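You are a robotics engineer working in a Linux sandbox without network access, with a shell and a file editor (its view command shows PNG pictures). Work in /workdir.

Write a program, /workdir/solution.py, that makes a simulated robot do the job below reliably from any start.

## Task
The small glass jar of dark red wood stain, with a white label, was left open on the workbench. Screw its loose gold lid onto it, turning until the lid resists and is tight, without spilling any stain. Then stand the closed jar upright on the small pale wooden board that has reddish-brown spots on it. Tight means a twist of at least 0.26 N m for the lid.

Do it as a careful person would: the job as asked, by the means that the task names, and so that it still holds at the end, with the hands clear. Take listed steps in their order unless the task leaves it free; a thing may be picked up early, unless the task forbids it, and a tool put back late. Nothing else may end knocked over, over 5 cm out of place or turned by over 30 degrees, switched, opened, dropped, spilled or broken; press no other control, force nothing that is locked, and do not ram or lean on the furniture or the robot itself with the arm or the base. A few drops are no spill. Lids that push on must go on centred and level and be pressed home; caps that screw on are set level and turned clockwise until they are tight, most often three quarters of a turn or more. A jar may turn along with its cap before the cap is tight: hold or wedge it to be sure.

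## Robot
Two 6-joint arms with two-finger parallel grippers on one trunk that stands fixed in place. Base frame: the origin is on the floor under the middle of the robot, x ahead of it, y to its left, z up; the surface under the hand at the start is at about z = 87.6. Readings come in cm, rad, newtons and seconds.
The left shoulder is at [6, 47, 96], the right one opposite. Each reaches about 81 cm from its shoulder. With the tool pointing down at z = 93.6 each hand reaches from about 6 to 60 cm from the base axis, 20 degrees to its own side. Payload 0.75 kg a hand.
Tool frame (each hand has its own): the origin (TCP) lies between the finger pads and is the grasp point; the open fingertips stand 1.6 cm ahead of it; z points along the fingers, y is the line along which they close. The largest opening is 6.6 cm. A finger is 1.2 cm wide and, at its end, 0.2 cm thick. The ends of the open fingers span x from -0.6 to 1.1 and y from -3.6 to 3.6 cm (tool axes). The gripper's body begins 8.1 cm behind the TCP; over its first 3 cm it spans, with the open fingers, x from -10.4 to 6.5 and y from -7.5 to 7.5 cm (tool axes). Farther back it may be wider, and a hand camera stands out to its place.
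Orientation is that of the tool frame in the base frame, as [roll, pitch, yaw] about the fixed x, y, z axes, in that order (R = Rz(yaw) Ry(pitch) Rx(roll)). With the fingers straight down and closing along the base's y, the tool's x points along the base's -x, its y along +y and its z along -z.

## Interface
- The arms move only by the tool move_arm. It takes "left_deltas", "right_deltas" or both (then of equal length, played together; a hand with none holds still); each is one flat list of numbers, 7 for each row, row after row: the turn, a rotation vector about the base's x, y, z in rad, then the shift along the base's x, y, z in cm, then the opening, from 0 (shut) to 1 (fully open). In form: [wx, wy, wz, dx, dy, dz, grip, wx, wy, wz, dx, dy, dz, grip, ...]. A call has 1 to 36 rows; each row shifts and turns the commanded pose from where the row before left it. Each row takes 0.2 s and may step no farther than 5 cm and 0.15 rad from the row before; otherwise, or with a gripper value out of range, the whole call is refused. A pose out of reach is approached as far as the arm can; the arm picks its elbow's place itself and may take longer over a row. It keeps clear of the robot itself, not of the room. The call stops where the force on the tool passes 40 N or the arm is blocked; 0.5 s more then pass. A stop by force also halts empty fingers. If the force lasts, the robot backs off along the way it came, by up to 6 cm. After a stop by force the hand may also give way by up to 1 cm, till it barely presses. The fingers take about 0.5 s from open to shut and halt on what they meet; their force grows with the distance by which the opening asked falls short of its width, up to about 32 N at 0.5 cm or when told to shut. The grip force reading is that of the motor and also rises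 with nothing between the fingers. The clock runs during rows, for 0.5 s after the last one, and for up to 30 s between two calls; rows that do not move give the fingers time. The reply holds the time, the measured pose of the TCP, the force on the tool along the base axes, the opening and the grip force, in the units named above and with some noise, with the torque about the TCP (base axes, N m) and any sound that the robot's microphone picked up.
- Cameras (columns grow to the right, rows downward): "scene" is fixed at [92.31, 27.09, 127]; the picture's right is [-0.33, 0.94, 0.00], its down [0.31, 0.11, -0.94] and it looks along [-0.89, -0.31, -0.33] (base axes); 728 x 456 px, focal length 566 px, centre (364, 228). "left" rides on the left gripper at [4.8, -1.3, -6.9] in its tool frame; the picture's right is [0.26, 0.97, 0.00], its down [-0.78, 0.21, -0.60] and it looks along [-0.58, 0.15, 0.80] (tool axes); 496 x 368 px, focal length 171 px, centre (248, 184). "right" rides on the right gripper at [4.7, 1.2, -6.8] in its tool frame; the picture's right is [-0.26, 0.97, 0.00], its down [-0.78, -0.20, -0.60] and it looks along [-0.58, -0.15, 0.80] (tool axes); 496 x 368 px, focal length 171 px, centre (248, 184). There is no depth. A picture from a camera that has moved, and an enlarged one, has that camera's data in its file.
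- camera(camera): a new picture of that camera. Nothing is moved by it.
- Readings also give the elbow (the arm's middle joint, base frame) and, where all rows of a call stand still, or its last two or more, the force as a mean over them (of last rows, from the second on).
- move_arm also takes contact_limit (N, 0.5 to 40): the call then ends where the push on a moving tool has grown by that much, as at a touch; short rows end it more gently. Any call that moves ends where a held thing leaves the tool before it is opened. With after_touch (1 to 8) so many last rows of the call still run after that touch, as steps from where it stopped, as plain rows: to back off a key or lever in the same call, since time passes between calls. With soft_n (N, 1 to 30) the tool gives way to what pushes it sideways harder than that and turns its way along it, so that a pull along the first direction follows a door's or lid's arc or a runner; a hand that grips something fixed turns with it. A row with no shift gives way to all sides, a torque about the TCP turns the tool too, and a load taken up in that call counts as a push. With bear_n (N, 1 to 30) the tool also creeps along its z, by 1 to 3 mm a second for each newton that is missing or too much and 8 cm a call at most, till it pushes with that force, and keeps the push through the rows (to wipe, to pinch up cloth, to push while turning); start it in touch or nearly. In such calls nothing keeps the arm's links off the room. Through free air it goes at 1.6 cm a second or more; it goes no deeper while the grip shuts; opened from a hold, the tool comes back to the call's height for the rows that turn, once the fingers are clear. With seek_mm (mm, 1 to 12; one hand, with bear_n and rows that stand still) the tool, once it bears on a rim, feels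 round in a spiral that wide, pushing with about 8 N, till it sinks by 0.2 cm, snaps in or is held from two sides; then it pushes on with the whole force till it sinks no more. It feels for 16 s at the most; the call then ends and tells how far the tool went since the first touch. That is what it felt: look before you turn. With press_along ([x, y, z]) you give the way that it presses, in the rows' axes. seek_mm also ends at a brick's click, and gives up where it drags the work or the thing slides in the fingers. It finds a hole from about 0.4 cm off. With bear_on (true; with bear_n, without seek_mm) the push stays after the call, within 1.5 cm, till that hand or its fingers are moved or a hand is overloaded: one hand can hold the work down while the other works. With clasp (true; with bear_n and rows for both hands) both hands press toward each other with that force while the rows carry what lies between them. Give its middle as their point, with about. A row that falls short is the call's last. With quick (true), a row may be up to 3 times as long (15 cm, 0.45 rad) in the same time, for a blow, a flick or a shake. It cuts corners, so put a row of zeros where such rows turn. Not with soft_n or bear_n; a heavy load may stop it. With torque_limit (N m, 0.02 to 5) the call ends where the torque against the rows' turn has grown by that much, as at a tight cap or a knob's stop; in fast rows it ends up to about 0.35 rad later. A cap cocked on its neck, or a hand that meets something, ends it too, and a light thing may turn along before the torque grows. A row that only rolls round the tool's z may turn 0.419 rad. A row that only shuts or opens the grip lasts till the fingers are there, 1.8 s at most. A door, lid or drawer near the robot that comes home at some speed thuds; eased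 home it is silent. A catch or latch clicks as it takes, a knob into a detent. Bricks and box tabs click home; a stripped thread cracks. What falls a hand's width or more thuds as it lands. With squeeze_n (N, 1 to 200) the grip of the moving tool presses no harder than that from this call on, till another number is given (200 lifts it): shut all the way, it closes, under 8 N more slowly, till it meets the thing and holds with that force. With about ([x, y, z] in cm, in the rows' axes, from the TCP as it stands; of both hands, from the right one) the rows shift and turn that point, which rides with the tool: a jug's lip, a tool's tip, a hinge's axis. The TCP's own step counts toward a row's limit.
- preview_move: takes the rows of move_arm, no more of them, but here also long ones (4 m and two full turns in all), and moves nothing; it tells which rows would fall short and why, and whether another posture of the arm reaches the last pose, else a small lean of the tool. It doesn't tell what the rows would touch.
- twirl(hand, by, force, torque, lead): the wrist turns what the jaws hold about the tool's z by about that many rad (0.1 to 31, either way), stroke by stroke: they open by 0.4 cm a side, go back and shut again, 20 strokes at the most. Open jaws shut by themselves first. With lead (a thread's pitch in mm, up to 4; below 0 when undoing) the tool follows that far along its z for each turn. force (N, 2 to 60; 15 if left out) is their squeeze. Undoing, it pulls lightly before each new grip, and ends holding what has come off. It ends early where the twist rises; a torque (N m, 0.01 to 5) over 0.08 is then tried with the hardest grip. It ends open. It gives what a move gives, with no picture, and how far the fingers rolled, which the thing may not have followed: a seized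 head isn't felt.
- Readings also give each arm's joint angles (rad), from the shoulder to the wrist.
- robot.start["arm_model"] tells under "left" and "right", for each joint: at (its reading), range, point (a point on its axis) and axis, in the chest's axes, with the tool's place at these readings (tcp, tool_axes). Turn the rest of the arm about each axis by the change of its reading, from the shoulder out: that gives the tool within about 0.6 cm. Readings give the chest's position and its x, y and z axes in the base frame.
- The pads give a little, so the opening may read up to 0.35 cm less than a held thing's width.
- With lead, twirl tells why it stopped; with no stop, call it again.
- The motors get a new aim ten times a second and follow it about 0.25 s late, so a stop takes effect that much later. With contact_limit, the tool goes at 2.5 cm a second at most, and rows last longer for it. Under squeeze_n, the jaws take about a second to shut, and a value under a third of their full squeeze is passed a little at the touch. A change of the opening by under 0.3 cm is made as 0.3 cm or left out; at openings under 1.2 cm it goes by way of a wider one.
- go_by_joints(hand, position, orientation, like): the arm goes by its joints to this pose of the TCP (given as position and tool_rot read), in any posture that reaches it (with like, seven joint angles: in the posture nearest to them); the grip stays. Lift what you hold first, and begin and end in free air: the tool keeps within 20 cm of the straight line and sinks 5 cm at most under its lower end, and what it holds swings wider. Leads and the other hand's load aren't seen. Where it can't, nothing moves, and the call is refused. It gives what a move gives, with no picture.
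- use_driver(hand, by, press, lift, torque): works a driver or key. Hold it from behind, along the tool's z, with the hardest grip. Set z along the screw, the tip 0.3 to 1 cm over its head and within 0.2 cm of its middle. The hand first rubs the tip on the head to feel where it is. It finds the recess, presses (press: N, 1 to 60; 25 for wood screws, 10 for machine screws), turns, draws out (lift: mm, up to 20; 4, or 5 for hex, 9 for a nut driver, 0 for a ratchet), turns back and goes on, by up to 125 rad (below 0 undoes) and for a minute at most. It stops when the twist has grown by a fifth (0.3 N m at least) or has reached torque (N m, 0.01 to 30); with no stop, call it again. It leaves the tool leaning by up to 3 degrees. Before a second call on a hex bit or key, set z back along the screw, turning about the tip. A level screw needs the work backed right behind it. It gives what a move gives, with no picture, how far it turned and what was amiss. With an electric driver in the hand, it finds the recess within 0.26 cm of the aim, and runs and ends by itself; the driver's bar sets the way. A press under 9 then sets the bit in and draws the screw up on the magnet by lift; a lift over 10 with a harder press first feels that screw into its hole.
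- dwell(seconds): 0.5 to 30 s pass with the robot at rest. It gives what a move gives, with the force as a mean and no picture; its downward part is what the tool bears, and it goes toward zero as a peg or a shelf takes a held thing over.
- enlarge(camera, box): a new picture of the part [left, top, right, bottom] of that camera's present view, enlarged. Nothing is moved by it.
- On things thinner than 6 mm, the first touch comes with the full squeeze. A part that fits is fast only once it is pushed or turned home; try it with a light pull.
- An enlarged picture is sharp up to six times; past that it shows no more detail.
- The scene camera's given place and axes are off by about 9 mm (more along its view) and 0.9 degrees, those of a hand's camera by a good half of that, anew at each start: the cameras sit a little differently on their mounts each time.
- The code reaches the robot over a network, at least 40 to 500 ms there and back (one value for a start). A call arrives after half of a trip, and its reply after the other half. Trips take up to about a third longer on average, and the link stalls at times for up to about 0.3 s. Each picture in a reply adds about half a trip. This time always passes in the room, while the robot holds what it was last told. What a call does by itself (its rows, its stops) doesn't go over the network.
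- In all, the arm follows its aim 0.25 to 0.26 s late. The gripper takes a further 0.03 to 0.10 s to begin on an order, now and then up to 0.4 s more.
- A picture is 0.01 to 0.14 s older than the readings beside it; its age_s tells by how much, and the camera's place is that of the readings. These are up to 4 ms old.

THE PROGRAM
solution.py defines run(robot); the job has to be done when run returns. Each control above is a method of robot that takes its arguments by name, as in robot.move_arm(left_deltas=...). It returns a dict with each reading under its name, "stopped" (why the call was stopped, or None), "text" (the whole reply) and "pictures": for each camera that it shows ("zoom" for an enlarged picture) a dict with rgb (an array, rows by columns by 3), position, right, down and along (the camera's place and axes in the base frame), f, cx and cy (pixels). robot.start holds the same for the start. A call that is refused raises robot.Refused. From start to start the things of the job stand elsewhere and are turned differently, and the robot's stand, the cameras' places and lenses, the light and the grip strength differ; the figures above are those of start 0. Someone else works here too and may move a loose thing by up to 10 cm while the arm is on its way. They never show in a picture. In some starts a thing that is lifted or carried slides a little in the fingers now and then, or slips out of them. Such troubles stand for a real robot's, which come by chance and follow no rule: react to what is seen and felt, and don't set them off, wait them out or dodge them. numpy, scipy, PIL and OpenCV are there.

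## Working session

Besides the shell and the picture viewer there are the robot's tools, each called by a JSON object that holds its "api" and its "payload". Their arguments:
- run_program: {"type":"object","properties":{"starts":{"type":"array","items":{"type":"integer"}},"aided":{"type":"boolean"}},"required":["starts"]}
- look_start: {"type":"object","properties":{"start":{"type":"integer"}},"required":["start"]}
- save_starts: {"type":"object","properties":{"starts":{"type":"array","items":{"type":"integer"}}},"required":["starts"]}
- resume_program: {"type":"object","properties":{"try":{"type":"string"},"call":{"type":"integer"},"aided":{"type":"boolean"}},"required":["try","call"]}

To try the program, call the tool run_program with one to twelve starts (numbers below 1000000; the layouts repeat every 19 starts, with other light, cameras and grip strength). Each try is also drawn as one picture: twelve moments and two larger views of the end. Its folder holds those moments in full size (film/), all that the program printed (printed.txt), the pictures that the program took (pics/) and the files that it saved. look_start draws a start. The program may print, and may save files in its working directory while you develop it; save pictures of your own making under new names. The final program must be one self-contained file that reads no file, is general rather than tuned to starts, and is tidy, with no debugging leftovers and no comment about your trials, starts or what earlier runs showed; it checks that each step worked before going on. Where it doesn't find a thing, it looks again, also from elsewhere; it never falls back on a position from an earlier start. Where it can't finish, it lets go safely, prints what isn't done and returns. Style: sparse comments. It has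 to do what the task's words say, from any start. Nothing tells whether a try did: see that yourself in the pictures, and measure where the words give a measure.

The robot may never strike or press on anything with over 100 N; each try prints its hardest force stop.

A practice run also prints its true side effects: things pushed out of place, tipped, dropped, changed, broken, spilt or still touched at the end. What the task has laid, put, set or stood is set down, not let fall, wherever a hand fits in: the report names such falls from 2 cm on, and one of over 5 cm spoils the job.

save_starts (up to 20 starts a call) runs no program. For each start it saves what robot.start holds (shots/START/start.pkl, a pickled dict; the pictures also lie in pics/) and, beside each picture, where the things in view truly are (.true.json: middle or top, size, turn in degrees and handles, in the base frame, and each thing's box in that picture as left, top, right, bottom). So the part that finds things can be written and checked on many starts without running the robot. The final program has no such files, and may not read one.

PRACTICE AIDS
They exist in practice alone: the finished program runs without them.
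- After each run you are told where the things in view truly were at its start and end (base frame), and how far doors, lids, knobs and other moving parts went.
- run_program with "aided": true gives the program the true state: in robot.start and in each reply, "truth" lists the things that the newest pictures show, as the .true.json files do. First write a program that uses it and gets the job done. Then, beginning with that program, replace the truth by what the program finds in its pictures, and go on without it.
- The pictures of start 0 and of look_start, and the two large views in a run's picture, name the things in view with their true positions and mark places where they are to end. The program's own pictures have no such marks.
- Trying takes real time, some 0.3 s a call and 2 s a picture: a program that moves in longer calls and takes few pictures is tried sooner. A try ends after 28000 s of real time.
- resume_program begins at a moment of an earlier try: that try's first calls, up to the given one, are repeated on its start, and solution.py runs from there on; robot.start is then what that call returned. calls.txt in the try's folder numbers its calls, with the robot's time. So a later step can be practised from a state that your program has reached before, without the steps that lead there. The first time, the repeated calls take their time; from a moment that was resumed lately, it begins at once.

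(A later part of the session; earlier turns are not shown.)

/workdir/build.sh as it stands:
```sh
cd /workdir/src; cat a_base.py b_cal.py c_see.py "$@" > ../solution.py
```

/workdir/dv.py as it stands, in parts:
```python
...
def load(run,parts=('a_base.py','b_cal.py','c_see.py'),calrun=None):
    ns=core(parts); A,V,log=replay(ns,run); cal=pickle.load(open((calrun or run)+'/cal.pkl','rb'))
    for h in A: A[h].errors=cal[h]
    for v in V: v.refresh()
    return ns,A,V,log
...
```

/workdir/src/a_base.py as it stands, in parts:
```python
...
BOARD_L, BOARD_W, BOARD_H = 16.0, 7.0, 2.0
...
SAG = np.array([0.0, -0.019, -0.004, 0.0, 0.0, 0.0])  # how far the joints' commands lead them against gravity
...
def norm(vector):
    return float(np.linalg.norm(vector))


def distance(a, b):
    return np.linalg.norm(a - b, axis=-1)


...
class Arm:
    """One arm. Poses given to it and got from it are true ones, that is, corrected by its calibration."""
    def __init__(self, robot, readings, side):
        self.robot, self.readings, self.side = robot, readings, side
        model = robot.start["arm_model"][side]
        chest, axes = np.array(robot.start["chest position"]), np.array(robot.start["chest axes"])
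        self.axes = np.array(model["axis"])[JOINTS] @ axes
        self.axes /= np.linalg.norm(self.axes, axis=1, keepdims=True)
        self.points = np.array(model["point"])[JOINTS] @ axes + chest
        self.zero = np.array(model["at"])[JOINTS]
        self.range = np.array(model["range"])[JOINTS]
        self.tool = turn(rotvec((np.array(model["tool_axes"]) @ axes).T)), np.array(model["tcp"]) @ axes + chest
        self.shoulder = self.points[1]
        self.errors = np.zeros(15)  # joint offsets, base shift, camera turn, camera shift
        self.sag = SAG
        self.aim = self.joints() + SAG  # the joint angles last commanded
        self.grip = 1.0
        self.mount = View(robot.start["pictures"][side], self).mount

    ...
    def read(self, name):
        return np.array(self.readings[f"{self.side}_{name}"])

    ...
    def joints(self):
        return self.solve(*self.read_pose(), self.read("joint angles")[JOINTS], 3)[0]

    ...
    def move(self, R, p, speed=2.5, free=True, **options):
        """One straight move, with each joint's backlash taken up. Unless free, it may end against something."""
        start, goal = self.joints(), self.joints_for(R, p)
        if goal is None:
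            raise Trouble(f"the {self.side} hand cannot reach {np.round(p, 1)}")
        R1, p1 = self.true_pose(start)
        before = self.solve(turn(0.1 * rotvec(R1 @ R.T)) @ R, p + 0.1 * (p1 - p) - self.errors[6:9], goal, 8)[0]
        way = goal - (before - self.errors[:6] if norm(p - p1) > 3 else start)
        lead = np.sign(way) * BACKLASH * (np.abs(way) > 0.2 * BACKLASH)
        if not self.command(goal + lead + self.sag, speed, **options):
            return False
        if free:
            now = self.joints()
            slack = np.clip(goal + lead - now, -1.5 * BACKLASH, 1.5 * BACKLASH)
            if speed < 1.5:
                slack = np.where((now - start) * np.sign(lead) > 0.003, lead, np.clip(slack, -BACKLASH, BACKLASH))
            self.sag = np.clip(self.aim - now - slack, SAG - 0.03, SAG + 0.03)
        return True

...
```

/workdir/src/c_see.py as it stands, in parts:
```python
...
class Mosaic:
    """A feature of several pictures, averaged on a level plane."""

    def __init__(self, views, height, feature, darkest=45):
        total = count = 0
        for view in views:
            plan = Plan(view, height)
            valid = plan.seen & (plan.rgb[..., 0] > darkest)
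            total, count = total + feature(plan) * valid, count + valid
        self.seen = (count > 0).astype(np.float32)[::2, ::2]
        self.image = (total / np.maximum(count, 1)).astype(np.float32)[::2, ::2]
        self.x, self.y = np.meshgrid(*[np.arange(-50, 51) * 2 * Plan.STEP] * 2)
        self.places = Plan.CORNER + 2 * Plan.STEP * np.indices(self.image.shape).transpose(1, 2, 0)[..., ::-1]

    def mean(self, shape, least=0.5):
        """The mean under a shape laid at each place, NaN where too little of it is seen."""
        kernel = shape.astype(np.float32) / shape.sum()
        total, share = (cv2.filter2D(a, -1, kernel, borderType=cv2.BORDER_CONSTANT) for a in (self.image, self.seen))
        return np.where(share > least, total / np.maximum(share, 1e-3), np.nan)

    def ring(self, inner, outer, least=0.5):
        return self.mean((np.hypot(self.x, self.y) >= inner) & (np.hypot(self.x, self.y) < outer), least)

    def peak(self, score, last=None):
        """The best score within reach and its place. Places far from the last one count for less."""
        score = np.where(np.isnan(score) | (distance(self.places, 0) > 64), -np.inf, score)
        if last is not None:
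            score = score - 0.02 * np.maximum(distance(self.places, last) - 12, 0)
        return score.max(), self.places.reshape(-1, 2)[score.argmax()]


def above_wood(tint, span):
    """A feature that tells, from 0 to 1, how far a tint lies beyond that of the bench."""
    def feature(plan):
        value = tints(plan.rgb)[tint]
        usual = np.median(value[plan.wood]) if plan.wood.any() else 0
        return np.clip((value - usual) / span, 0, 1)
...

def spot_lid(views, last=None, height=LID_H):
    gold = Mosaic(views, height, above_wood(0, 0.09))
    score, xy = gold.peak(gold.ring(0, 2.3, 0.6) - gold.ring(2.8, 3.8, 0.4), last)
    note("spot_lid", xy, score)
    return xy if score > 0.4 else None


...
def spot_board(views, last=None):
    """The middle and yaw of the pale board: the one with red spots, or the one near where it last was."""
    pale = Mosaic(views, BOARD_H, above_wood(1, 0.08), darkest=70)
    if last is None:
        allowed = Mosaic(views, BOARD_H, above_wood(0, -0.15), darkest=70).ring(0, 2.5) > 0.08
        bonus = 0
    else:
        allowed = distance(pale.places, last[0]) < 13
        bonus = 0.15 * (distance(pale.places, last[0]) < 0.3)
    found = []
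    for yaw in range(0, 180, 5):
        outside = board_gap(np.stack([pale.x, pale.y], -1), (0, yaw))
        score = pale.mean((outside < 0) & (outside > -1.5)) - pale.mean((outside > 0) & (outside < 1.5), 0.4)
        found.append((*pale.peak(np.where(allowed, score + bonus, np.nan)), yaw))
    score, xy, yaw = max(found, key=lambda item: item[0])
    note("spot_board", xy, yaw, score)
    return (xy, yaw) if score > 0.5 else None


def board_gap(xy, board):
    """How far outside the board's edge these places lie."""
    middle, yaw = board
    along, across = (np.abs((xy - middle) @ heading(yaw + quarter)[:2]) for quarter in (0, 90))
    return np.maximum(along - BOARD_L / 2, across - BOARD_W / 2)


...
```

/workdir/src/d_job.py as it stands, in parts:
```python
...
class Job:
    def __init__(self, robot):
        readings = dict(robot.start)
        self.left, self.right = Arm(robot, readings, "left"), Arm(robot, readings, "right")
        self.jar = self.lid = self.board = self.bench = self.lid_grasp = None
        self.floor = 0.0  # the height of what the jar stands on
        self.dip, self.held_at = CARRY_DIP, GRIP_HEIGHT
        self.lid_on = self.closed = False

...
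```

```bash
cd /workdir && cat t_aim.py && cat t_new.py && cat dv.py && cat src/dev_rec.py src/z_dev.py && cat summ.py
```

```text
from dv import *
ns=core(['a_base.py']); globals().update(ns)
for hyp in(0,1):
  R={'left':[],'right':[]}
  for run in sorted(glob.glob(sys.argv[1])):
    log=pickle.load(open(run+'/log.pkl','rb')); st=log[0][2]; rd=dict(st); A={h:Arm(Fake(st),rd,h) for h in('left','right')}
    C={h:A[h].chain(A[h].aim)[:2] for h in A}; other={h:0 for h in A}; res={h:[] for h in A}; bad=False
    for n,k,r in log:
        if n!='move_arm': continue
        h='left' if 'left_deltas' in k else 'right'; o='right' if h=='left' else 'left'
        before=A[o].read('position'); rd.update(r)
        if 'seek_mm' in k and not r['stopped']: break
        Rc,pc=C[h]
        for row in np.reshape(k[h+'_deltas'],(-1,7)): Rc,pc=turn(row[:3])@Rc,pc+row[3:6]
        C[h]=Rc,pc
        if r['stopped']:
            C[h]=A[h].read_pose(); other[o]+=1
            if hyp: C[o]=A[o].read_pose()
            else: print(run[9:],h,r['stopped'][28:60],'other moved',A[o].read('position')-before)
        elif A[h].read('finger_gap')>6.4:
            q=A[h].joints(); d=A[h].solve(*C[h],q)[0]-q-SAG; R[h].append((min(other[h],2),*d))
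  for h in R:
    a=np.array(R[h])
    for c in(0,1,2):
        b=a[a[:,0]==c,1:]*1000
        if len(b): print('hyp',hyp,h,'stops of other',c,len(b),'mean',b.mean(0).round(),'std',b.std(0).round())
from dv import *
import re
old={'note':lambda *a:None}
for p in('a_base.py','b_cal.py','c_see.py'): exec(open('old/src_v13/'+p).read(),old)
rng=np.random.default_rng(0); D=[]
for run in sorted(glob.glob(sys.argv[1])):
    ns,A,V,log=load(run); L=[l.split(None,2) for l in open(run+'/out.txt')]
    num=lambda s:[float(x) for x in re.findall(r'-?\d+\.?\d*',s)]
    sc=[]; ns['note']=lambda *a:sc.append(a[-1])
    b=num([w[2] for w in L if w[2].startswith('spot_board')][0]); last=(np.array(b[:2]),b[2]); out=[]
    ids=[int(w[0]) for w in L if w[2].startswith('spot_board')][1:]
    for v in V:
        if v.zoom and v.name=='right' and any(0<=i-v.i<=1 for i in ids):
            for sh in(0,7):
                r=ns['spot_board']([v],(last[0]+sh*ns['heading'](rng.uniform(0,360))[:2],last[1]))
                out.append('%s %.2f'%('none' if r is None else '%.1f,%d'%(np.linalg.norm(r[0]-last[0]),r[1]-last[1]),sc[-1]))
    print(run[5:],' | '.join(out))
    for w in L:
        if w[2].startswith(('measure_jar','measure_lid')):
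            v=[v for v in V if v.i==int(w[0])][0]; g=np.array(num(w[2])[:3])+np.r_[rng.normal(0,.2,2),0]
            lid=w[2].startswith('measure_lid') or g[2]>96.6; free=3 if 'right' in w[2] else 2
            a=old['fit_outline']([v],*((old['LID_TOP'],old['lid_edge']) if lid else (old['RIM'],old['rim_edge'])),g,free,1.0)
            c=ns['fit_circle'](v,*(ns['LID_TOP'] if lid else ns['RIM']),g,1.0,free)
            D.append((np.linalg.norm(a[0]-c[0]),a[1],c[1]))
D=np.array(D); print(len(D),np.sort(D[:,0])[-8:],np.sort(D[:,2]-D[:,1])[[0,1,2,3,-3,-2,-1]]); print(np.sort(D[:,2]))
import pickle, sys, glob, numpy as np
def core(parts):
    ns={'note':lambda *a:None}
    for p in parts: exec(compile(open('/workdir/src/'+p).read(),p,'exec'),ns)
    return ns
class Fake:
    def __init__(s,start): s.start=start
np.set_printoptions(precision=2,suppress=True,linewidth=220)
def replay(ns,run,upto=None):
    log=pickle.load(open(run+'/log.pkl','rb')); st=log[0][2]; rd=dict(st); f=Fake(st)
    A={h:ns['Arm'](f,rd,h) for h in('left','right')}; V=[]; T={t['name']:t for t in st.get('truth',[])}
    for i,(name,k,r) in enumerate(log):
        if name=='note': continue
        if 'left_position' in r: rd.update(r)
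        for t in r.get('truth',[]): T[t['name']]=t
        if name in('camera','enlarge') and k['camera']!='scene':
            v=ns['View'](list(r['pictures'].values())[0],A[k['camera']]); v.T=dict(T); v.i=i; v.zoom=name=='enlarge'; v.name=k['camera']; V.append(v)
    return A,V,log
def draw_marks(mark,place,S=5,extra=None):
    import cv2
    v,p,f,n,clear=mark; px=v.project(p+place); c=(px.min(0)+px.max(0))/2; h=max((px.max(0)-px.min(0)).max()*.62,20); S=400/(2*h)
    M=np.array([[S,0,200-S*c[0]],[0,S,200-S*c[1]]]); im=np.clip(cv2.warpAffine(v.rgb,M,(400,400),flags=cv2.INTER_CUBIC),0,255).astype(np.uint8)
    for a,b,k in zip(px,f,clear):
        cv2.circle(im,tuple(np.round((a-c)*S+200).astype(int)),1,(0,255,255),-1)
        if k: cv2.circle(im,tuple(np.round((b-c)*S+200).astype(int)),1,(0,0,255),-1)
    return im
def load(run,parts=('a_base.py','b_cal.py','c_see.py'),calrun=None):
    ns=core(parts); A,V,log=replay(ns,run); cal=pickle.load(open((calrun or run)+'/cal.pkl','rb'))
    for h in A: A[h].errors=cal[h]
    for v in V: v.refresh()
    return ns,A,V,log
def unroll(ns,v,c,r0=1.5,r1=3.1):
    a=np.radians(np.arange(0,360,.5)); r=np.arange(r0,r1,.01)
    P=c+np.stack([r[:,None]*np.cos(a),r[:,None]*np.sin(a),0*r[:,None]*a],-1)
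    im=np.clip(ns['sample'](v.rgb,v.project(P))*1.4,0,255).astype(np.uint8); im[::20,::8]=(0,255,255); return im
import pickle, time
np.set_printoptions(precision=2, suppress=True, linewidth=200)
class Rec:
    def __init__(s, robot, base=None):
        s._r = robot; s.start = robot.start; s.Refused = robot.Refused
        if base:
            s.start = {**pickle.load(open('/workdir/runs/%s/log.pkl' % base, 'rb'))[0][2], **{k: v for k, v in robot.start.items() if k != 'pictures'}}
        s.log = [('start', {}, s.start)]
        s.T = {t['name']: t for t in s.start.get('truth', [])}
    def __getattr__(s, name):
        def f(**k):
            r = getattr(s._r, name)(**k)
            s.log.append((name, k, r))
            for t in r.get('truth', []): s.T[t['name']] = t
            return r
        return f
    def note(s, tag, x): s.log.append(('note', tag, x))
    def save(s): pickle.dump(s.log, open('log.pkl', 'wb'))
def resume(robot, base):
    global REC, OUT
    st = pickle.load(open('/workdir/runs/%s/log.pkl' % base, 'rb'))[0][2]; now = robot.start
    REC = robot = Rec(robot); OUT = open('out.txt', 'w'); robot.start = st; robot.log = [('start', {}, st), ('dwell', {}, {k: v for k, v in now.items() if k != 'pictures'})]
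    cal = pickle.load(open('/workdir/runs/%s/cal.pkl' % base, 'rb')); pickle.dump(cal, open('cal.pkl', 'wb'))
    job = Job(robot); job.left.readings.update(now); job.left.readings.update(robot.dwell(seconds=0.5))
    for a in (job.left, job.right):
        a.errors = cal[a.side]; a.aim = a.joints() + SAG; a.grip = float(a.read('finger_gap') > 6.3)
    return job


_run = run
def note(*a):
    f = lambda x: '%.2f' % x if isinstance(x, (float, np.floating)) or (isinstance(x, np.ndarray) and x.ndim == 0) else str(x)
    OUT.write('%d t%.0f ' % (len(REC.log) - 1, next(r['time'] for _, _, r in REC.log[::-1] if 'time' in r)) + ' '.join(map(f, a)) + '\n'); OUT.flush()
def truth(n):
    t = REC.T.get(n)
    return '' if t is None else '<%s %s tilt %s yaw %s>' % (n[-3:], t['centre'], t['tilt'], t['yaw'])
def look_truth(job, n):
    if not REC.T: return ''
    (job.right if n == 'lid' else job.left).look()
    return truth(n)
def save_cal(job):
    pickle.dump({'left': job.left.errors, 'right': job.right.errors}, open('cal.pkl', 'wb'))
def run(robot):
    global REC, OUT
    REC, OUT = Rec(robot), open('out.txt', 'w')
    try: _run(REC)
    finally: REC.save()
if 'tamper' not in globals():
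    def tamper(job): pass
import sys,glob,re,os
for d in sorted(glob.glob('runs/%s_start*'%sys.argv[1]),key=lambda s:int(s.split('start')[1])):
    L=open(d+'/out.txt').read().splitlines() if os.path.exists(d+'/out.txt') else []
    W=[l.split(None,2) for l in L]
    g=lambda k:[(w[0],w[2][len(k):].strip()) for w in W if w[2].startswith(k)]
    num=lambda s:[float(x) for x in re.findall(r'-?\d+\.?\d*',s.split('<')[0])]
    print(d[5:],W[-1][1],'grip',[num(s)[2] for _,s in g('clasp')][:1],'| seat',[num(s)[:3] for _,s in g('seated')],'sought',len(g('sought')),'| strokes',[round(num(s)[0]) for _,s in g('stroke')],'tight',[(len(num(s))-5,num(s)[-5:-3]) for _,s in g('tight')],'| final',[s for _,s in g('final')],open(d+'/printed.txt').read().strip())
    for i,s in sorted(g('again')+g('lid lost')+g('plateau')+[x for x in g('stopped') if 'torque' not in x[1]],key=lambda x:int(x[0])): print('      ',i,s[:110])
    for k in('measure','spot_'):
        for i,s in g(k):
            sc=float(s.split()[-1])
            if sc<.5: print('      low',i,k,s[:100])
```

```bash
cd /workdir && cp -r src old/src_v14 && cat > t_b4.py <<'EOF'
from dv import *
import re
for run in sorted(glob.glob(sys.argv[1])):
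    ns,A,V,log=load(run); L=[l.split(None,2) for l in open(run+'/out.txt')]
    num=lambda s:[float(x) for x in re.findall(r'-?\d+\.?\d*',s)]
    b=num([w[2] for w in L if w[2].startswith('spot_board')][0]); last=(np.array(b[:2]),b[2])
    ids=[int(w[0]) for w in L if w[2].startswith('spot_board')][1:]
    out=[]
    for v in V:
        if v.zoom and v.name=='right' and any(0<=i-v.i<=1 for i in ids):
            P=ns['Plan'](v,2.0); T=np.stack(ns['tints'](P.rgb),-1)
            xy=P.CORNER+P.STEP*np.indices(P.seen.shape).transpose(1,2,0)[...,::-1]
            g=ns['board_gap'](xy,last); w=np.median(T[P.wood],0)
            pale=P.seen&(T[...,1]-w[1]>0.06)&(P.rgb[...,0]>70)
            bd=pale&(g<-0.3)&(g>-1.5); ot=pale&(g>3)
            if bd.sum()>50 and ot.sum()>50: print(run[5:],v.i,'wood',w[1:],'board',np.percentile(T[bd][:,2]-w[2],[5,50,95]),np.percentile(T[bd][:,1]-w[1],[5,50,95]),'other',ot.sum(),np.percentile(T[ot][:,2]-w[2],[5,25,50,95]))
EOF
OMP_NUM_THREADS=1 python3 t_b4.py 'runs/018*'
```

```text
018_start1007 32 wood [-0.24 -0.83] board [0.22 0.29 0.33] [0.07 0.1  0.11] other 8203 [0.31 0.54 0.58 0.68]
018_start1007 52 wood [-0.24 -0.83] board [0.26 0.29 0.32] [0.09 0.1  0.11] other 10839 [0.3  0.57 0.58 0.68]
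018_start1007 73 wood [-0.24 -0.83] board [0.25 0.29 0.31] [0.09 0.1  0.11] other 11075 [0.24 0.57 0.58 0.68]
018_start1007 161 wood [-0.24 -0.82] board [0.25 0.28 0.31] [0.09 0.1  0.11] other 14442 [0.06 0.23 0.57 0.68]
018_start1007 180 wood [-0.24 -0.82] board [0.2  0.26 0.56] [0.07 0.09 0.16] other 12403 [0.32 0.57 0.62 0.69]
018_start1007 189 wood [-0.24 -0.82] board [0.21 0.27 0.57] [0.07 0.1  0.16] other 16229 [0.28 0.56 0.58 0.68]
018_start1008 33 wood [-0.26 -0.87] board [0.26 0.3  0.36] [0.09 0.11 0.12] other 10665 [0.15 0.53 0.58 0.68]
018_start1008 55 wood [-0.26 -0.87] board [0.25 0.29 0.33] [0.08 0.1  0.12] other 8547 [0.11 0.55 0.6  0.69]
018_start1008 115 wood [-0.26 -0.86] board [0.23 0.28 0.32] [0.08 0.1  0.12] other 16902 [0.08 0.35 0.58 0.68]
018_start1008 136 wood [-0.26 -0.86] board [0.19 0.27 0.57] [0.06 0.1  0.16] other 13856 [0.09 0.57 0.63 0.68]
018_start1008 146 wood [-0.26 -0.86] board [0.21 0.28 0.57] [0.07 0.1  0.16] other 19994 [0.2  0.55 0.58 0.68]
018_start1009 33 wood [-0.25 -0.88] board [0.16 0.2  0.26] [0.06 0.08 0.09] other 4841 [0.14 0.46 0.82 0.84]
018_start1009 104 wood [-0.25 -0.89] board [0.24 0.27 0.84] [0.09 0.1  0.25] other 4831 [0.04 0.07 0.1  0.64]
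018_start1009 121 wood [-0.25 -0.89] board [0.19 0.26 0.33] [0.07 0.09 0.1 ] other 2402 [0.02 0.17 0.3  0.79]
018_start1009 130 wood [-0.25 -0.89] board [0.23 0.27 0.37] [0.08 0.09 0.11] other 3613 [-0.    0.03  0.16  0.68]
018_start1010 33 wood [-0.24 -0.79] board [0.25 0.27 0.3 ] [0.09 0.1  0.11] other 5781 [0.22 0.41 0.46 0.7 ]
018_start1010 101 wood [-0.24 -0.8 ] board [0.24 0.27 0.3 ] [0.09 0.1  0.11] other 8976 [0.09 0.2  0.42 0.7 ]
018_start1010 128 wood [-0.24 -0.79] board [0.24 0.27 0.3 ] [0.09 0.1  0.11] other 9807 [0.03 0.37 0.46 0.69]
018_start1010 142 wood [-0.24 -0.8 ] board [0.21 0.26 0.53] [0.07 0.1  0.14] other 8100 [0.14 0.41 0.5  0.73]
018_start1010 151 wood [-0.24 -0.8 ] board [0.23 0.26 0.54] [0.07 0.09 0.15] other 7745 [0.11 0.38 0.44 0.71]
018_start1011 32 wood [-0.26 -0.83] board [0.2  0.26 0.31] [0.07 0.09 0.1 ] other 9375 [0.16 0.8  0.82 0.83]
018_start1011 98 wood [-0.26 -0.84] board [0.24 0.27 0.3 ] [0.09 0.1  0.11] other 6530 [0.06 0.08 0.12 0.82]
018_start1011 120 wood [-0.26 -0.84] board [0.24 0.27 0.3 ] [0.09 0.1  0.11] other 5924 [0.07 0.11 0.14 0.66]
018_start1011 136 wood [-0.26 -0.84] board [0.22 0.27 0.46] [0.07 0.09 0.12] other 2114 [0.01 0.12 0.27 0.74]
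018_start1011 145 wood [-0.26 -0.85] board [0.23 0.28 0.53] [0.07 0.09 0.14] other 2380 [-0.    0.11  0.32  0.74]
018_start1012 32 wood [-0.24 -0.76] board [0.25 0.28 0.31] [0.09 0.1  0.11] other 5181 [0.34 0.43 0.62 0.8 ]
018_start1012 110 wood [-0.24 -0.77] board [0.26 0.29 0.32] [0.1  0.11 0.12] other 6651 [0.03 0.36 0.53 0.71]
018_start1012 135 wood [-0.24 -0.77] board [0.21 0.28 0.55] [0.07 0.1  0.16] other 7097 [0.06 0.4  0.55 0.7 ]
018_start1012 144 wood [-0.24 -0.78] board [0.23 0.28 0.56] [0.08 0.1  0.16] other 6583 [0.05 0.39 0.52 0.71]
018_start1013 33 wood [-0.26 -0.86] board [0.24 0.28 0.32] [0.09 0.1  0.11] other 5923 [0.28 0.4  0.45 0.72]
018_start1013 95 wood [-0.26 -0.87] board [0.24 0.28 0.31] [0.09 0.1  0.11] other 6889 [0.26 0.4  0.44 0.72]
018_start1013 117 wood [-0.27 -0.88] board [0.2  0.28 0.34] [0.07 0.1  0.12] other 7326 [0.21 0.4  0.45 0.73]
018_start1013 127 wood [-0.27 -0.88] board [0.23 0.29 0.45] [0.08 0.1  0.12] other 6808 [0.2  0.41 0.45 0.73]
018_start1014 31 wood [-0.24 -0.77] board [0.21 0.25 0.28] [0.08 0.09 0.11] other 8288 [0.27 0.37 0.48 0.63]
018_start1014 55 wood [-0.24 -0.78] board [0.23 0.26 0.29] [0.08 0.1  0.11] other 6947 [0.28 0.38 0.45 0.64]
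018_start1014 127 wood [-0.25 -0.8 ] board [0.25 0.28 0.31] [0.09 0.1  0.11] other 7362 [0.12 0.39 0.44 0.66]
018_start1014 152 wood [-0.24 -0.79] board [0.23 0.27 0.3 ] [0.09 0.1  0.11] other 7812 [0.13 0.38 0.44 0.66]
018_start1014 170 wood [-0.25 -0.79] board [0.17 0.25 0.53] [0.07 0.1  0.15] other 10388 [0.28 0.39 0.5  0.65]
018_start1014 180 wood [-0.25 -0.8 ] board [0.22 0.28 0.55] [0.08 0.1  0.16] other 9489 [0.22 0.4  0.5  0.66]
018_start1015 33 wood [-0.24 -0.81] board [0.22 0.26 0.3 ] [0.08 0.1  0.11] other 9607 [0.28 0.39 0.52 0.73]
018_start1015 105 wood [-0.25 -0.84] board [0.23 0.28 0.31] [0.08 0.1  0.11] other 9010 [0.11 0.37 0.44 0.7 ]
018_start1015 125 wood [-0.25 -0.83] board [0.19 0.25 0.57] [0.07 0.1  0.17] other 9882 [0.22 0.4  0.52 0.71]
018_start1015 134 wood [-0.25 -0.84] board [0.24 0.28 0.6 ] [0.08 0.1  0.17] other 8883 [0.22 0.41 0.5  0.71]
018_start1016 32 wood [-0.29 -0.92] board [0.18 0.22 0.45] [0.07 0.08 0.17] other 24276 [0.42 0.63 0.68 0.8 ]
018_start1016 34 wood [-0.3  -0.93] board [0.19 0.24 0.49] [0.07 0.09 0.16] other 29549 [0.32 0.56 0.64 0.83]
018_start1016 36 wood [-0.29 -0.91] board [0.16 0.2  0.76] [0.06 0.08 0.22] other 12238 [0.26 0.47 0.53 0.76]
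018_start1016 101 wood [-0.3  -0.94] board [0.23 0.29 0.34] [0.08 0.11 0.12] other 27900 [0.14 0.54 0.56 0.69]
018_start1016 125 wood [-0.3  -0.95] board [0.26 0.31 0.39] [0.09 0.11 0.14] other 11801 [0.05 0.11 0.57 0.74]
018_start1016 139 wood [-0.3  -0.94] board [0.19 0.26 0.32] [0.07 0.09 0.11] other 17578 [0.24 0.62 0.65 0.73]
018_start1016 148 wood [-0.3  -0.94] board [0.21 0.27 0.37] [0.07 0.09 0.13] other 33463 [0.15 0.53 0.56 0.68]
```

```bash
cd /workdir && python3 - <<'EOF'
p='src/c_see.py'; s=open(p).read()
s=s.replace('''    """A feature of several pictures, averaged on a level plane."""''','''    """A feature of several pictures, averaged on a level plane wherever it is known."""''')
s=s.replace('''            valid = plan.seen & (plan.rgb[..., 0] > darkest)
            total, count = total + feature(plan) * valid, count + valid
''','''            value = feature(plan)
            valid = plan.seen & (plan.rgb[..., 0] > darkest) & ~np.isnan(value)
            total, count = total + np.where(valid, value, 0), count + valid
''')
s=s.replace('''def spot_lid(views''','''def paleness(plan):
    """How much paler than the bench a place is; unknown under grey things such as the arms."""
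    return np.where(above_wood(2, 0.37)(plan) < 1, above_wood(1, 0.08)(plan), np.nan)


def spot_lid(views''')
s=s.replace("pale = Mosaic(views, BOARD_H, above_wood(1, 0.08), darkest=70)","pale = Mosaic(views, BOARD_H, paleness, darkest=70)")
open(p,'w').write(s)
EOF
cat > t_b5.py <<'EOF'
from dv import *
import re
from multiprocessing import Pool
def one(run):
    rng=np.random.default_rng(0)
    ns,A,V,log=load(run); L=[l.split(None,2) for l in open(run+'/out.txt')]
    num=lambda s:[float(x) for x in re.findall(r'-?\d+\.?\d*',s)]
    sc=[]; ns['note']=lambda *a:sc.append(a)
    b=num([w[2] for w in L if w[2].startswith('spot_board')][0]); last=(np.array(b[:2]),b[2]); out=[]
    ids=[int(w[0]) for w in L if w[2].startswith('spot_board')]
    r=ns['spot_board']([v for v in V if v.i<=ids[0]]); out.append('S %.1f %.2f (%.2f)'%(np.linalg.norm(sc[-1][1]-last[0]),sc[-1][-1],b[3]))
    for v in V:
        if v.zoom and v.name=='right' and any(0<=i-v.i<=1 for i in ids[1:]):
            o=[]
            for sh in(0,7,7):
                ns['spot_board']([v],(last[0]+sh*ns['heading'](rng.uniform(0,360))[:2],last[1]))
                d=np.linalg.norm(sc[-1][1]-last[0])
                o.append('%.2f%s'%(sc[-1][-1],'' if d<.7 else '!%.0f'%d if d>1.5 else '!%.1f'%d))
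            out.append(' '.join(o))
    return run[5:]+' '+' | '.join(out)
with Pool(4) as p:
    for s in p.imap(one,sorted(sum((glob.glob(a) for a in sys.argv[1:]),[]))): print(s)
EOF
nproc; time OMP_NUM_THREADS=1 python3 t_b5.py 'runs/018*' 'runs/01[23]*'
```

```text
2
Still running in the background as job /tmp/bash_jobs.1000/a0b239a9e649 (pid 4977).
```

```bash
cat /tmp/bash_jobs.1000/a0b239a9e649/stdout /tmp/bash_jobs.1000/a0b239a9e649/stderr
```

```text
2
012_start0 S 0.0 0.81 (0.81) | 0.98 0.83 0.83 | 0.68 0.53 0.53 | 0.90 0.75 0.75
012_start2 S 0.0 0.81 (0.81) | 0.95 0.80 0.80 | 0.78 0.63 0.63
012_start3 S 0.0 0.91 (0.91) | 1.06 0.91 0.91 | 0.82 0.67 0.67
012_start4 S 0.0 0.82 (0.82) | 0.87 0.72 0.72 | 0.84 0.69 0.69 | 0.79 0.64 0.64
012_start5 S 0.0 0.90 (0.90) | 1.03 0.88 0.88 | 0.74 0.59 0.59
012_start6 S 0.0 0.87 (0.87) | 1.00 0.85 0.85 | 0.79 0.64 0.64
013_start10 S 0.0 0.89 (0.89) | 1.06 0.91 0.91 | 0.97 0.82 0.82
013_start11 S 0.0 0.84 (0.84) | 0.99 0.84 0.84 | 0.89 0.74 0.74
013_start12 S 0.0 0.91 (0.91) | 1.08 0.93 0.93 | 0.73 0.58 0.58
013_start13 S 0.0 0.89 (0.89) | 1.00 0.85 0.85 | 0.83 0.68 0.68
013_start14 S 0.0 0.91 (0.91) | 1.04 0.89 0.89 | 0.74 0.59 0.59
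013_start15 S 0.0 0.86 (0.86) | 0.94 0.79 0.79 | 0.86 0.71 0.71
013_start16 S 0.0 0.86 (0.86) | 0.97 0.82 0.82 | 0.93 0.78 0.78
013_start17 S 0.0 0.81 (0.80) | 1.02 0.87 0.87 | 0.73 0.58 0.58 | 0.88 0.73 0.73
013_start18 S 0.0 0.87 (0.87) | 0.98 0.83 0.83 | 0.97 0.82 0.82 | 0.83 0.68 0.68
013_start7 S 0.0 0.90 (0.90) | 1.04 0.89 0.89 | 0.90 0.75 0.75
013_start8 S 0.0 0.87 (0.87) | 0.97 0.82 0.82 | 0.85 0.70 0.70
013_start9 S 0.0 0.90 (0.83) | 1.02 0.87 0.87 | 0.83 0.68 0.68
018_start1007 S 0.0 0.85 (0.84) | 0.89 0.74 0.74 | 0.99 0.84 0.84 | 1.02 0.87 0.87 | 0.99 0.84 0.84 | 0.89 0.74 0.74 | 0.91 0.76 0.76
018_start1008 S 0.0 0.83 (0.82) | 0.99 0.84 0.84 | 0.99 0.84 0.84 | 0.99 0.84 0.84 | 0.90 0.75 0.75 | 0.89 0.74 0.74
018_start1009 S 0.0 0.87 (0.87) | 0.93 0.78 0.78 | 1.05 0.90 0.90 | 0.83 0.68 0.68 | 0.79 0.64 0.64
018_start1010 S 0.0 0.90 (0.90) | 1.03 0.88 0.88 | 1.05 0.90 0.90 | 1.00 0.85 0.85 | 0.83 0.68 0.68 | 0.77 0.62 0.62
018_start1011 S 0.0 0.86 (0.86) | 0.63!1.4 0.63!1.4 0.63!1.4 | 1.04 0.89 0.89 | 1.04 0.89 0.89 | 0.80 0.65 0.65 | 0.73 0.58 0.58
018_start1012 S 0.0 0.90 (0.90) | 1.07 0.92 0.92 | 1.02 0.87 0.87 | 0.73 0.58 0.58 | 0.68 0.53 0.53
018_start1013 S 0.0 0.85 (0.85) | 1.00 0.85 0.85 | 0.99 0.84 0.84 | 0.77 0.62 0.62 | 0.81 0.66 0.66
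018_start1014 S 0.0 0.90 (0.90) | 1.03 0.88 0.88 | 1.05 0.90 0.90 | 1.03 0.88 0.88 | 1.03 0.88 0.88 | 0.91 0.76 0.76 | 0.94 0.79 0.79
018_start1015 S 0.0 0.90 (0.90) | 0.94 0.82 0.82 | 0.94 0.79 0.79 | 0.86 0.71 0.71 | 0.83 0.68 0.68
018_start1016 S 0.0 0.87 (0.81) | 0.25!7 0.10!5 0.25!7 | 0.27!2 0.27!2 0.27!2 | 0.39!6 0.39!6 0.39!6 | 0.97 0.82 0.82 | 0.96 0.81 0.81 | 0.78 0.63 0.63 | 0.79 0.64 0.64

real	10m26.793s
user	19m42.450s
sys	0m23.158s
```

```bash
cd /workdir && grep spot_board runs/018_start1011/out.txt && cat > t_b6.py <<'EOF'
from dv import *
import cv2
ims=[]
for run,i,last in (('runs/018_start1011',32,None),('runs/018_start1016',36,None),('runs/018_start1012',144,None)):
    ns,A,V,log=load(run); v=[v for v in V if v.i==i][0]
    P=ns['Plan'](v,2.0); f=ns['paleness'](P); ok=P.seen&(P.rgb[...,0]>70)&~np.isnan(f)
    g=np.where(ok[...,None],np.nan_to_num(f)[...,None]*np.array([255,255,255]),np.array([0,0,160]))
    ims.append(np.vstack([np.clip(P.rgb,0,255)[150:650,:500],g[150:650,:500]]))
cv2.imwrite('pics/b6.png',np.hstack(ims).astype(np.uint8)[...,::-1])
EOF
OMP_NUM_THREADS=1 python3 t_b6.py
```

```text
22 t29 spot_board [29.  10.8] 80 0.86
32 t71 spot_board [28.8  9.4] 75 0.62
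98 t182 spot_board [29.  10.8] 80 0.89
120 t221 spot_board [29.  10.8] 80 1.04
136 t240 spot_board [29.  10.8] 80 0.78
145 t257 spot_board [28.8 10.8] 80 0.75
```

View /workdir/pics/b6.png

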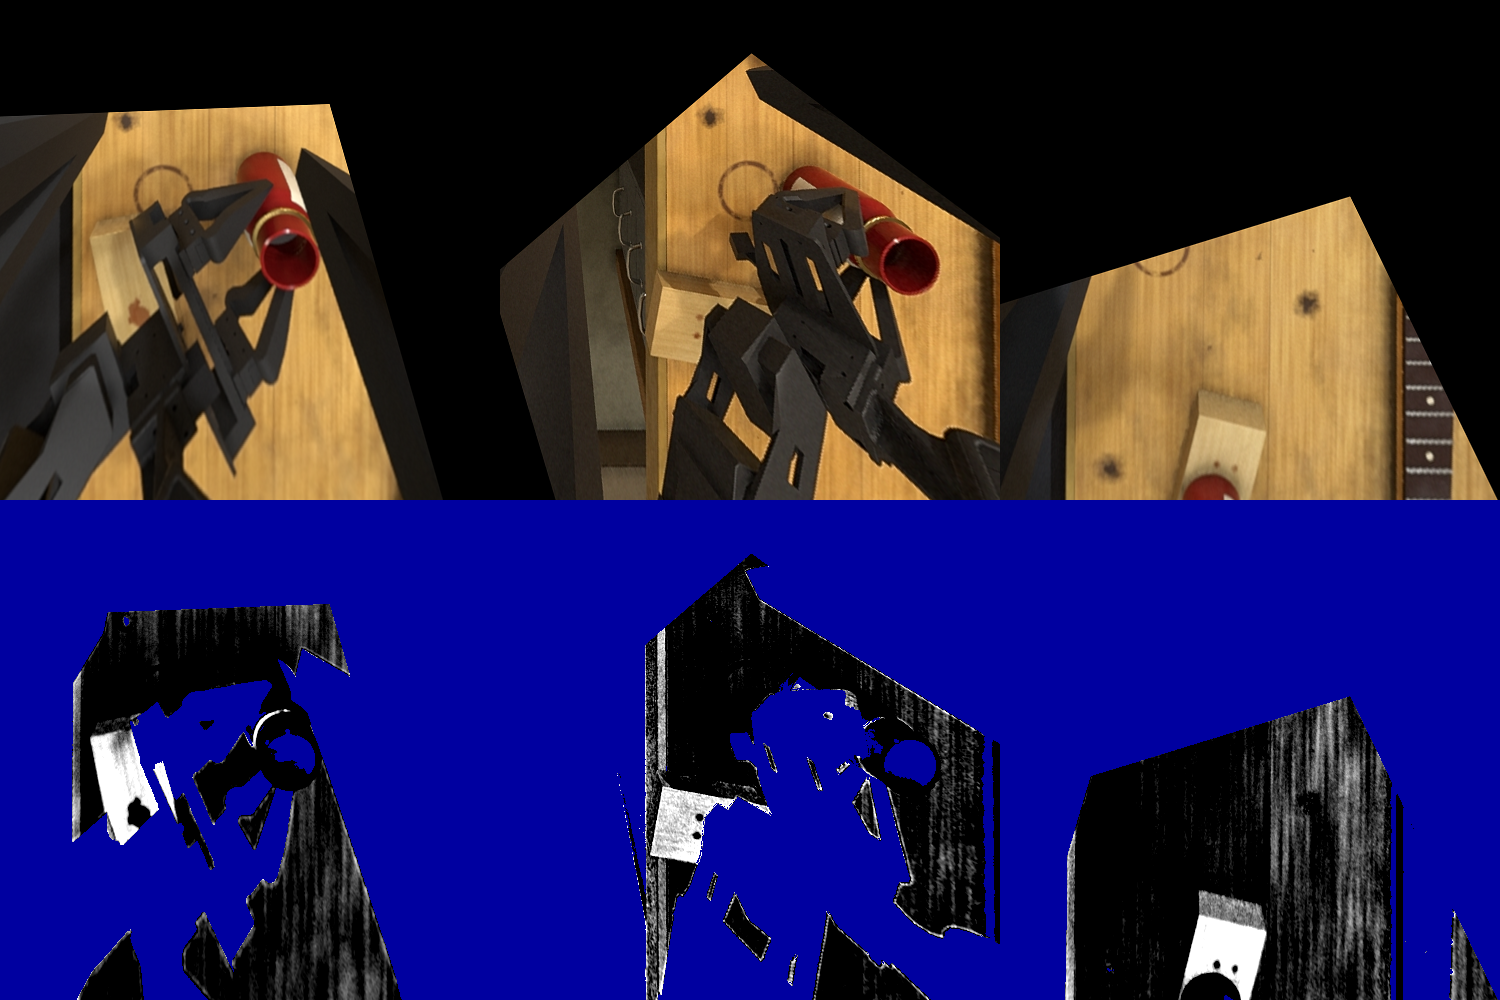

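```bash
cd /workdir && python3 - <<'EOF'
p='src/c_see.py'; s=open(p).read()
a=s.index("    if last is None:\n        allowed = Mosaic"); b=s.index("    score, xy, yaw = max(found")
s=s[:a]+'''    if last is None:
        allowed = Mosaic(views, BOARD_H, above_wood(0, -0.15), darkest=70).ring(0, 2.5) > 0.08
    else:
        allowed = distance(pale.places, last[0]) < 13
    found = []
    for yaw in range(0, 180, 5):
        stayed = last is not None and yaw == last[1] and distance(pale.places, last[0]) < 0.3
        least = 0.5 - 0.25 * stayed
        gap = board_gap(np.stack([pale.x, pale.y], -1), (0, yaw))
        score = pale.mean((gap < 0) & (gap > -1.5), least) - pale.mean((gap > 0) & (gap < 1.5), 0.8 * least)
        found.append((*pale.peak(np.where(allowed, score + 0.15 * stayed, np.nan)), yaw))
'''+s[b:]
open(p,'w').write(s)

p='src/a_base.py'; s=open(p).read()
s=s.replace('''        self.robot, self.readings, self.side = robot, readings, side
''','''        self.robot, self.readings, self.side = robot, readings, side
        self.other = None
''')
s=s.replace('''            self.aim = self.joints()
        return reply''','''            for arm in (self, self.other):  # a stop resets the commanded poses of both arms
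                arm.aim = arm.joints()
        return reply''')
s=s.replace("SAG - 0.03, SAG + 0.03","SAG - 0.05, SAG + 0.05")
open(p,'w').write(s)

p='src/d_job.py'; s=open(p).read()
s=s.replace('''Arm(robot, readings, "right")
''','''Arm(robot, readings, "right")
        self.left.other, self.right.other = self.right, self.left
''')
open(p,'w').write(s)
EOF
cat > t_b7.py <<'EOF'
from dv import *
import re
for run in sys.argv[1:]:
    rng=np.random.default_rng(0)
    ns,A,V,log=load(run); L=[l.split(None,2) for l in open(run+'/out.txt')]
    num=lambda s:[float(x) for x in re.findall(r'-?\d+\.?\d*',s)]
    sc=[]; ns['note']=lambda *a:sc.append(a)
    b=num([w[2] for w in L if w[2].startswith('spot_board')][0]); last=(np.array(b[:2]),b[2]); out=[]
    ids=[int(w[0]) for w in L if w[2].startswith('spot_board')]
    for v in V:
        if v.zoom and v.name=='right' and any(0<=i-v.i<=1 for i in ids[1:]):
            o=[]
            for sh in(0,4):
                ns['spot_board']([v],(last[0]+sh*ns['heading'](rng.uniform(0,360))[:2],last[1]))
                d=np.linalg.norm(sc[-1][1]-last[0])
                o.append('%.2f%s'%(sc[-1][-1],'' if d<.7 else '!%.0f'%d if d>1.5 else '!%.1f'%d))
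            out.append(' '.join(o))
    print(run[5:]+' '+' | '.join(out))
EOF
time OMP_NUM_THREADS=1 python3 t_b7.py runs/018_start1011 runs/018_start1016 runs/018_start1012
```

```text
018_start1011 0.96 0.63!1.4 | 1.04 0.89 | 1.04 0.89 | 0.80 0.65 | 0.73 0.58
018_start1016 0.92 0.25!7 | 0.27!2 0.35!4 | 0.88 0.39!6 | 0.97 0.82 | 0.96 0.81 | 0.78 0.63 | 0.79 0.64
018_start1012 1.07 0.92 | 1.02 0.87 | 0.73 0.58 | 0.68 0.53
real	1m56.446s
user	1m56.218s
sys	0m0.417s
```

```bash
cd /workdir && sh build.sh d_job.py dev_rec.py z_dev.py && python3 -c "import ast;ast.parse(open('solution.py').read())"
```

```text
(no output)
```

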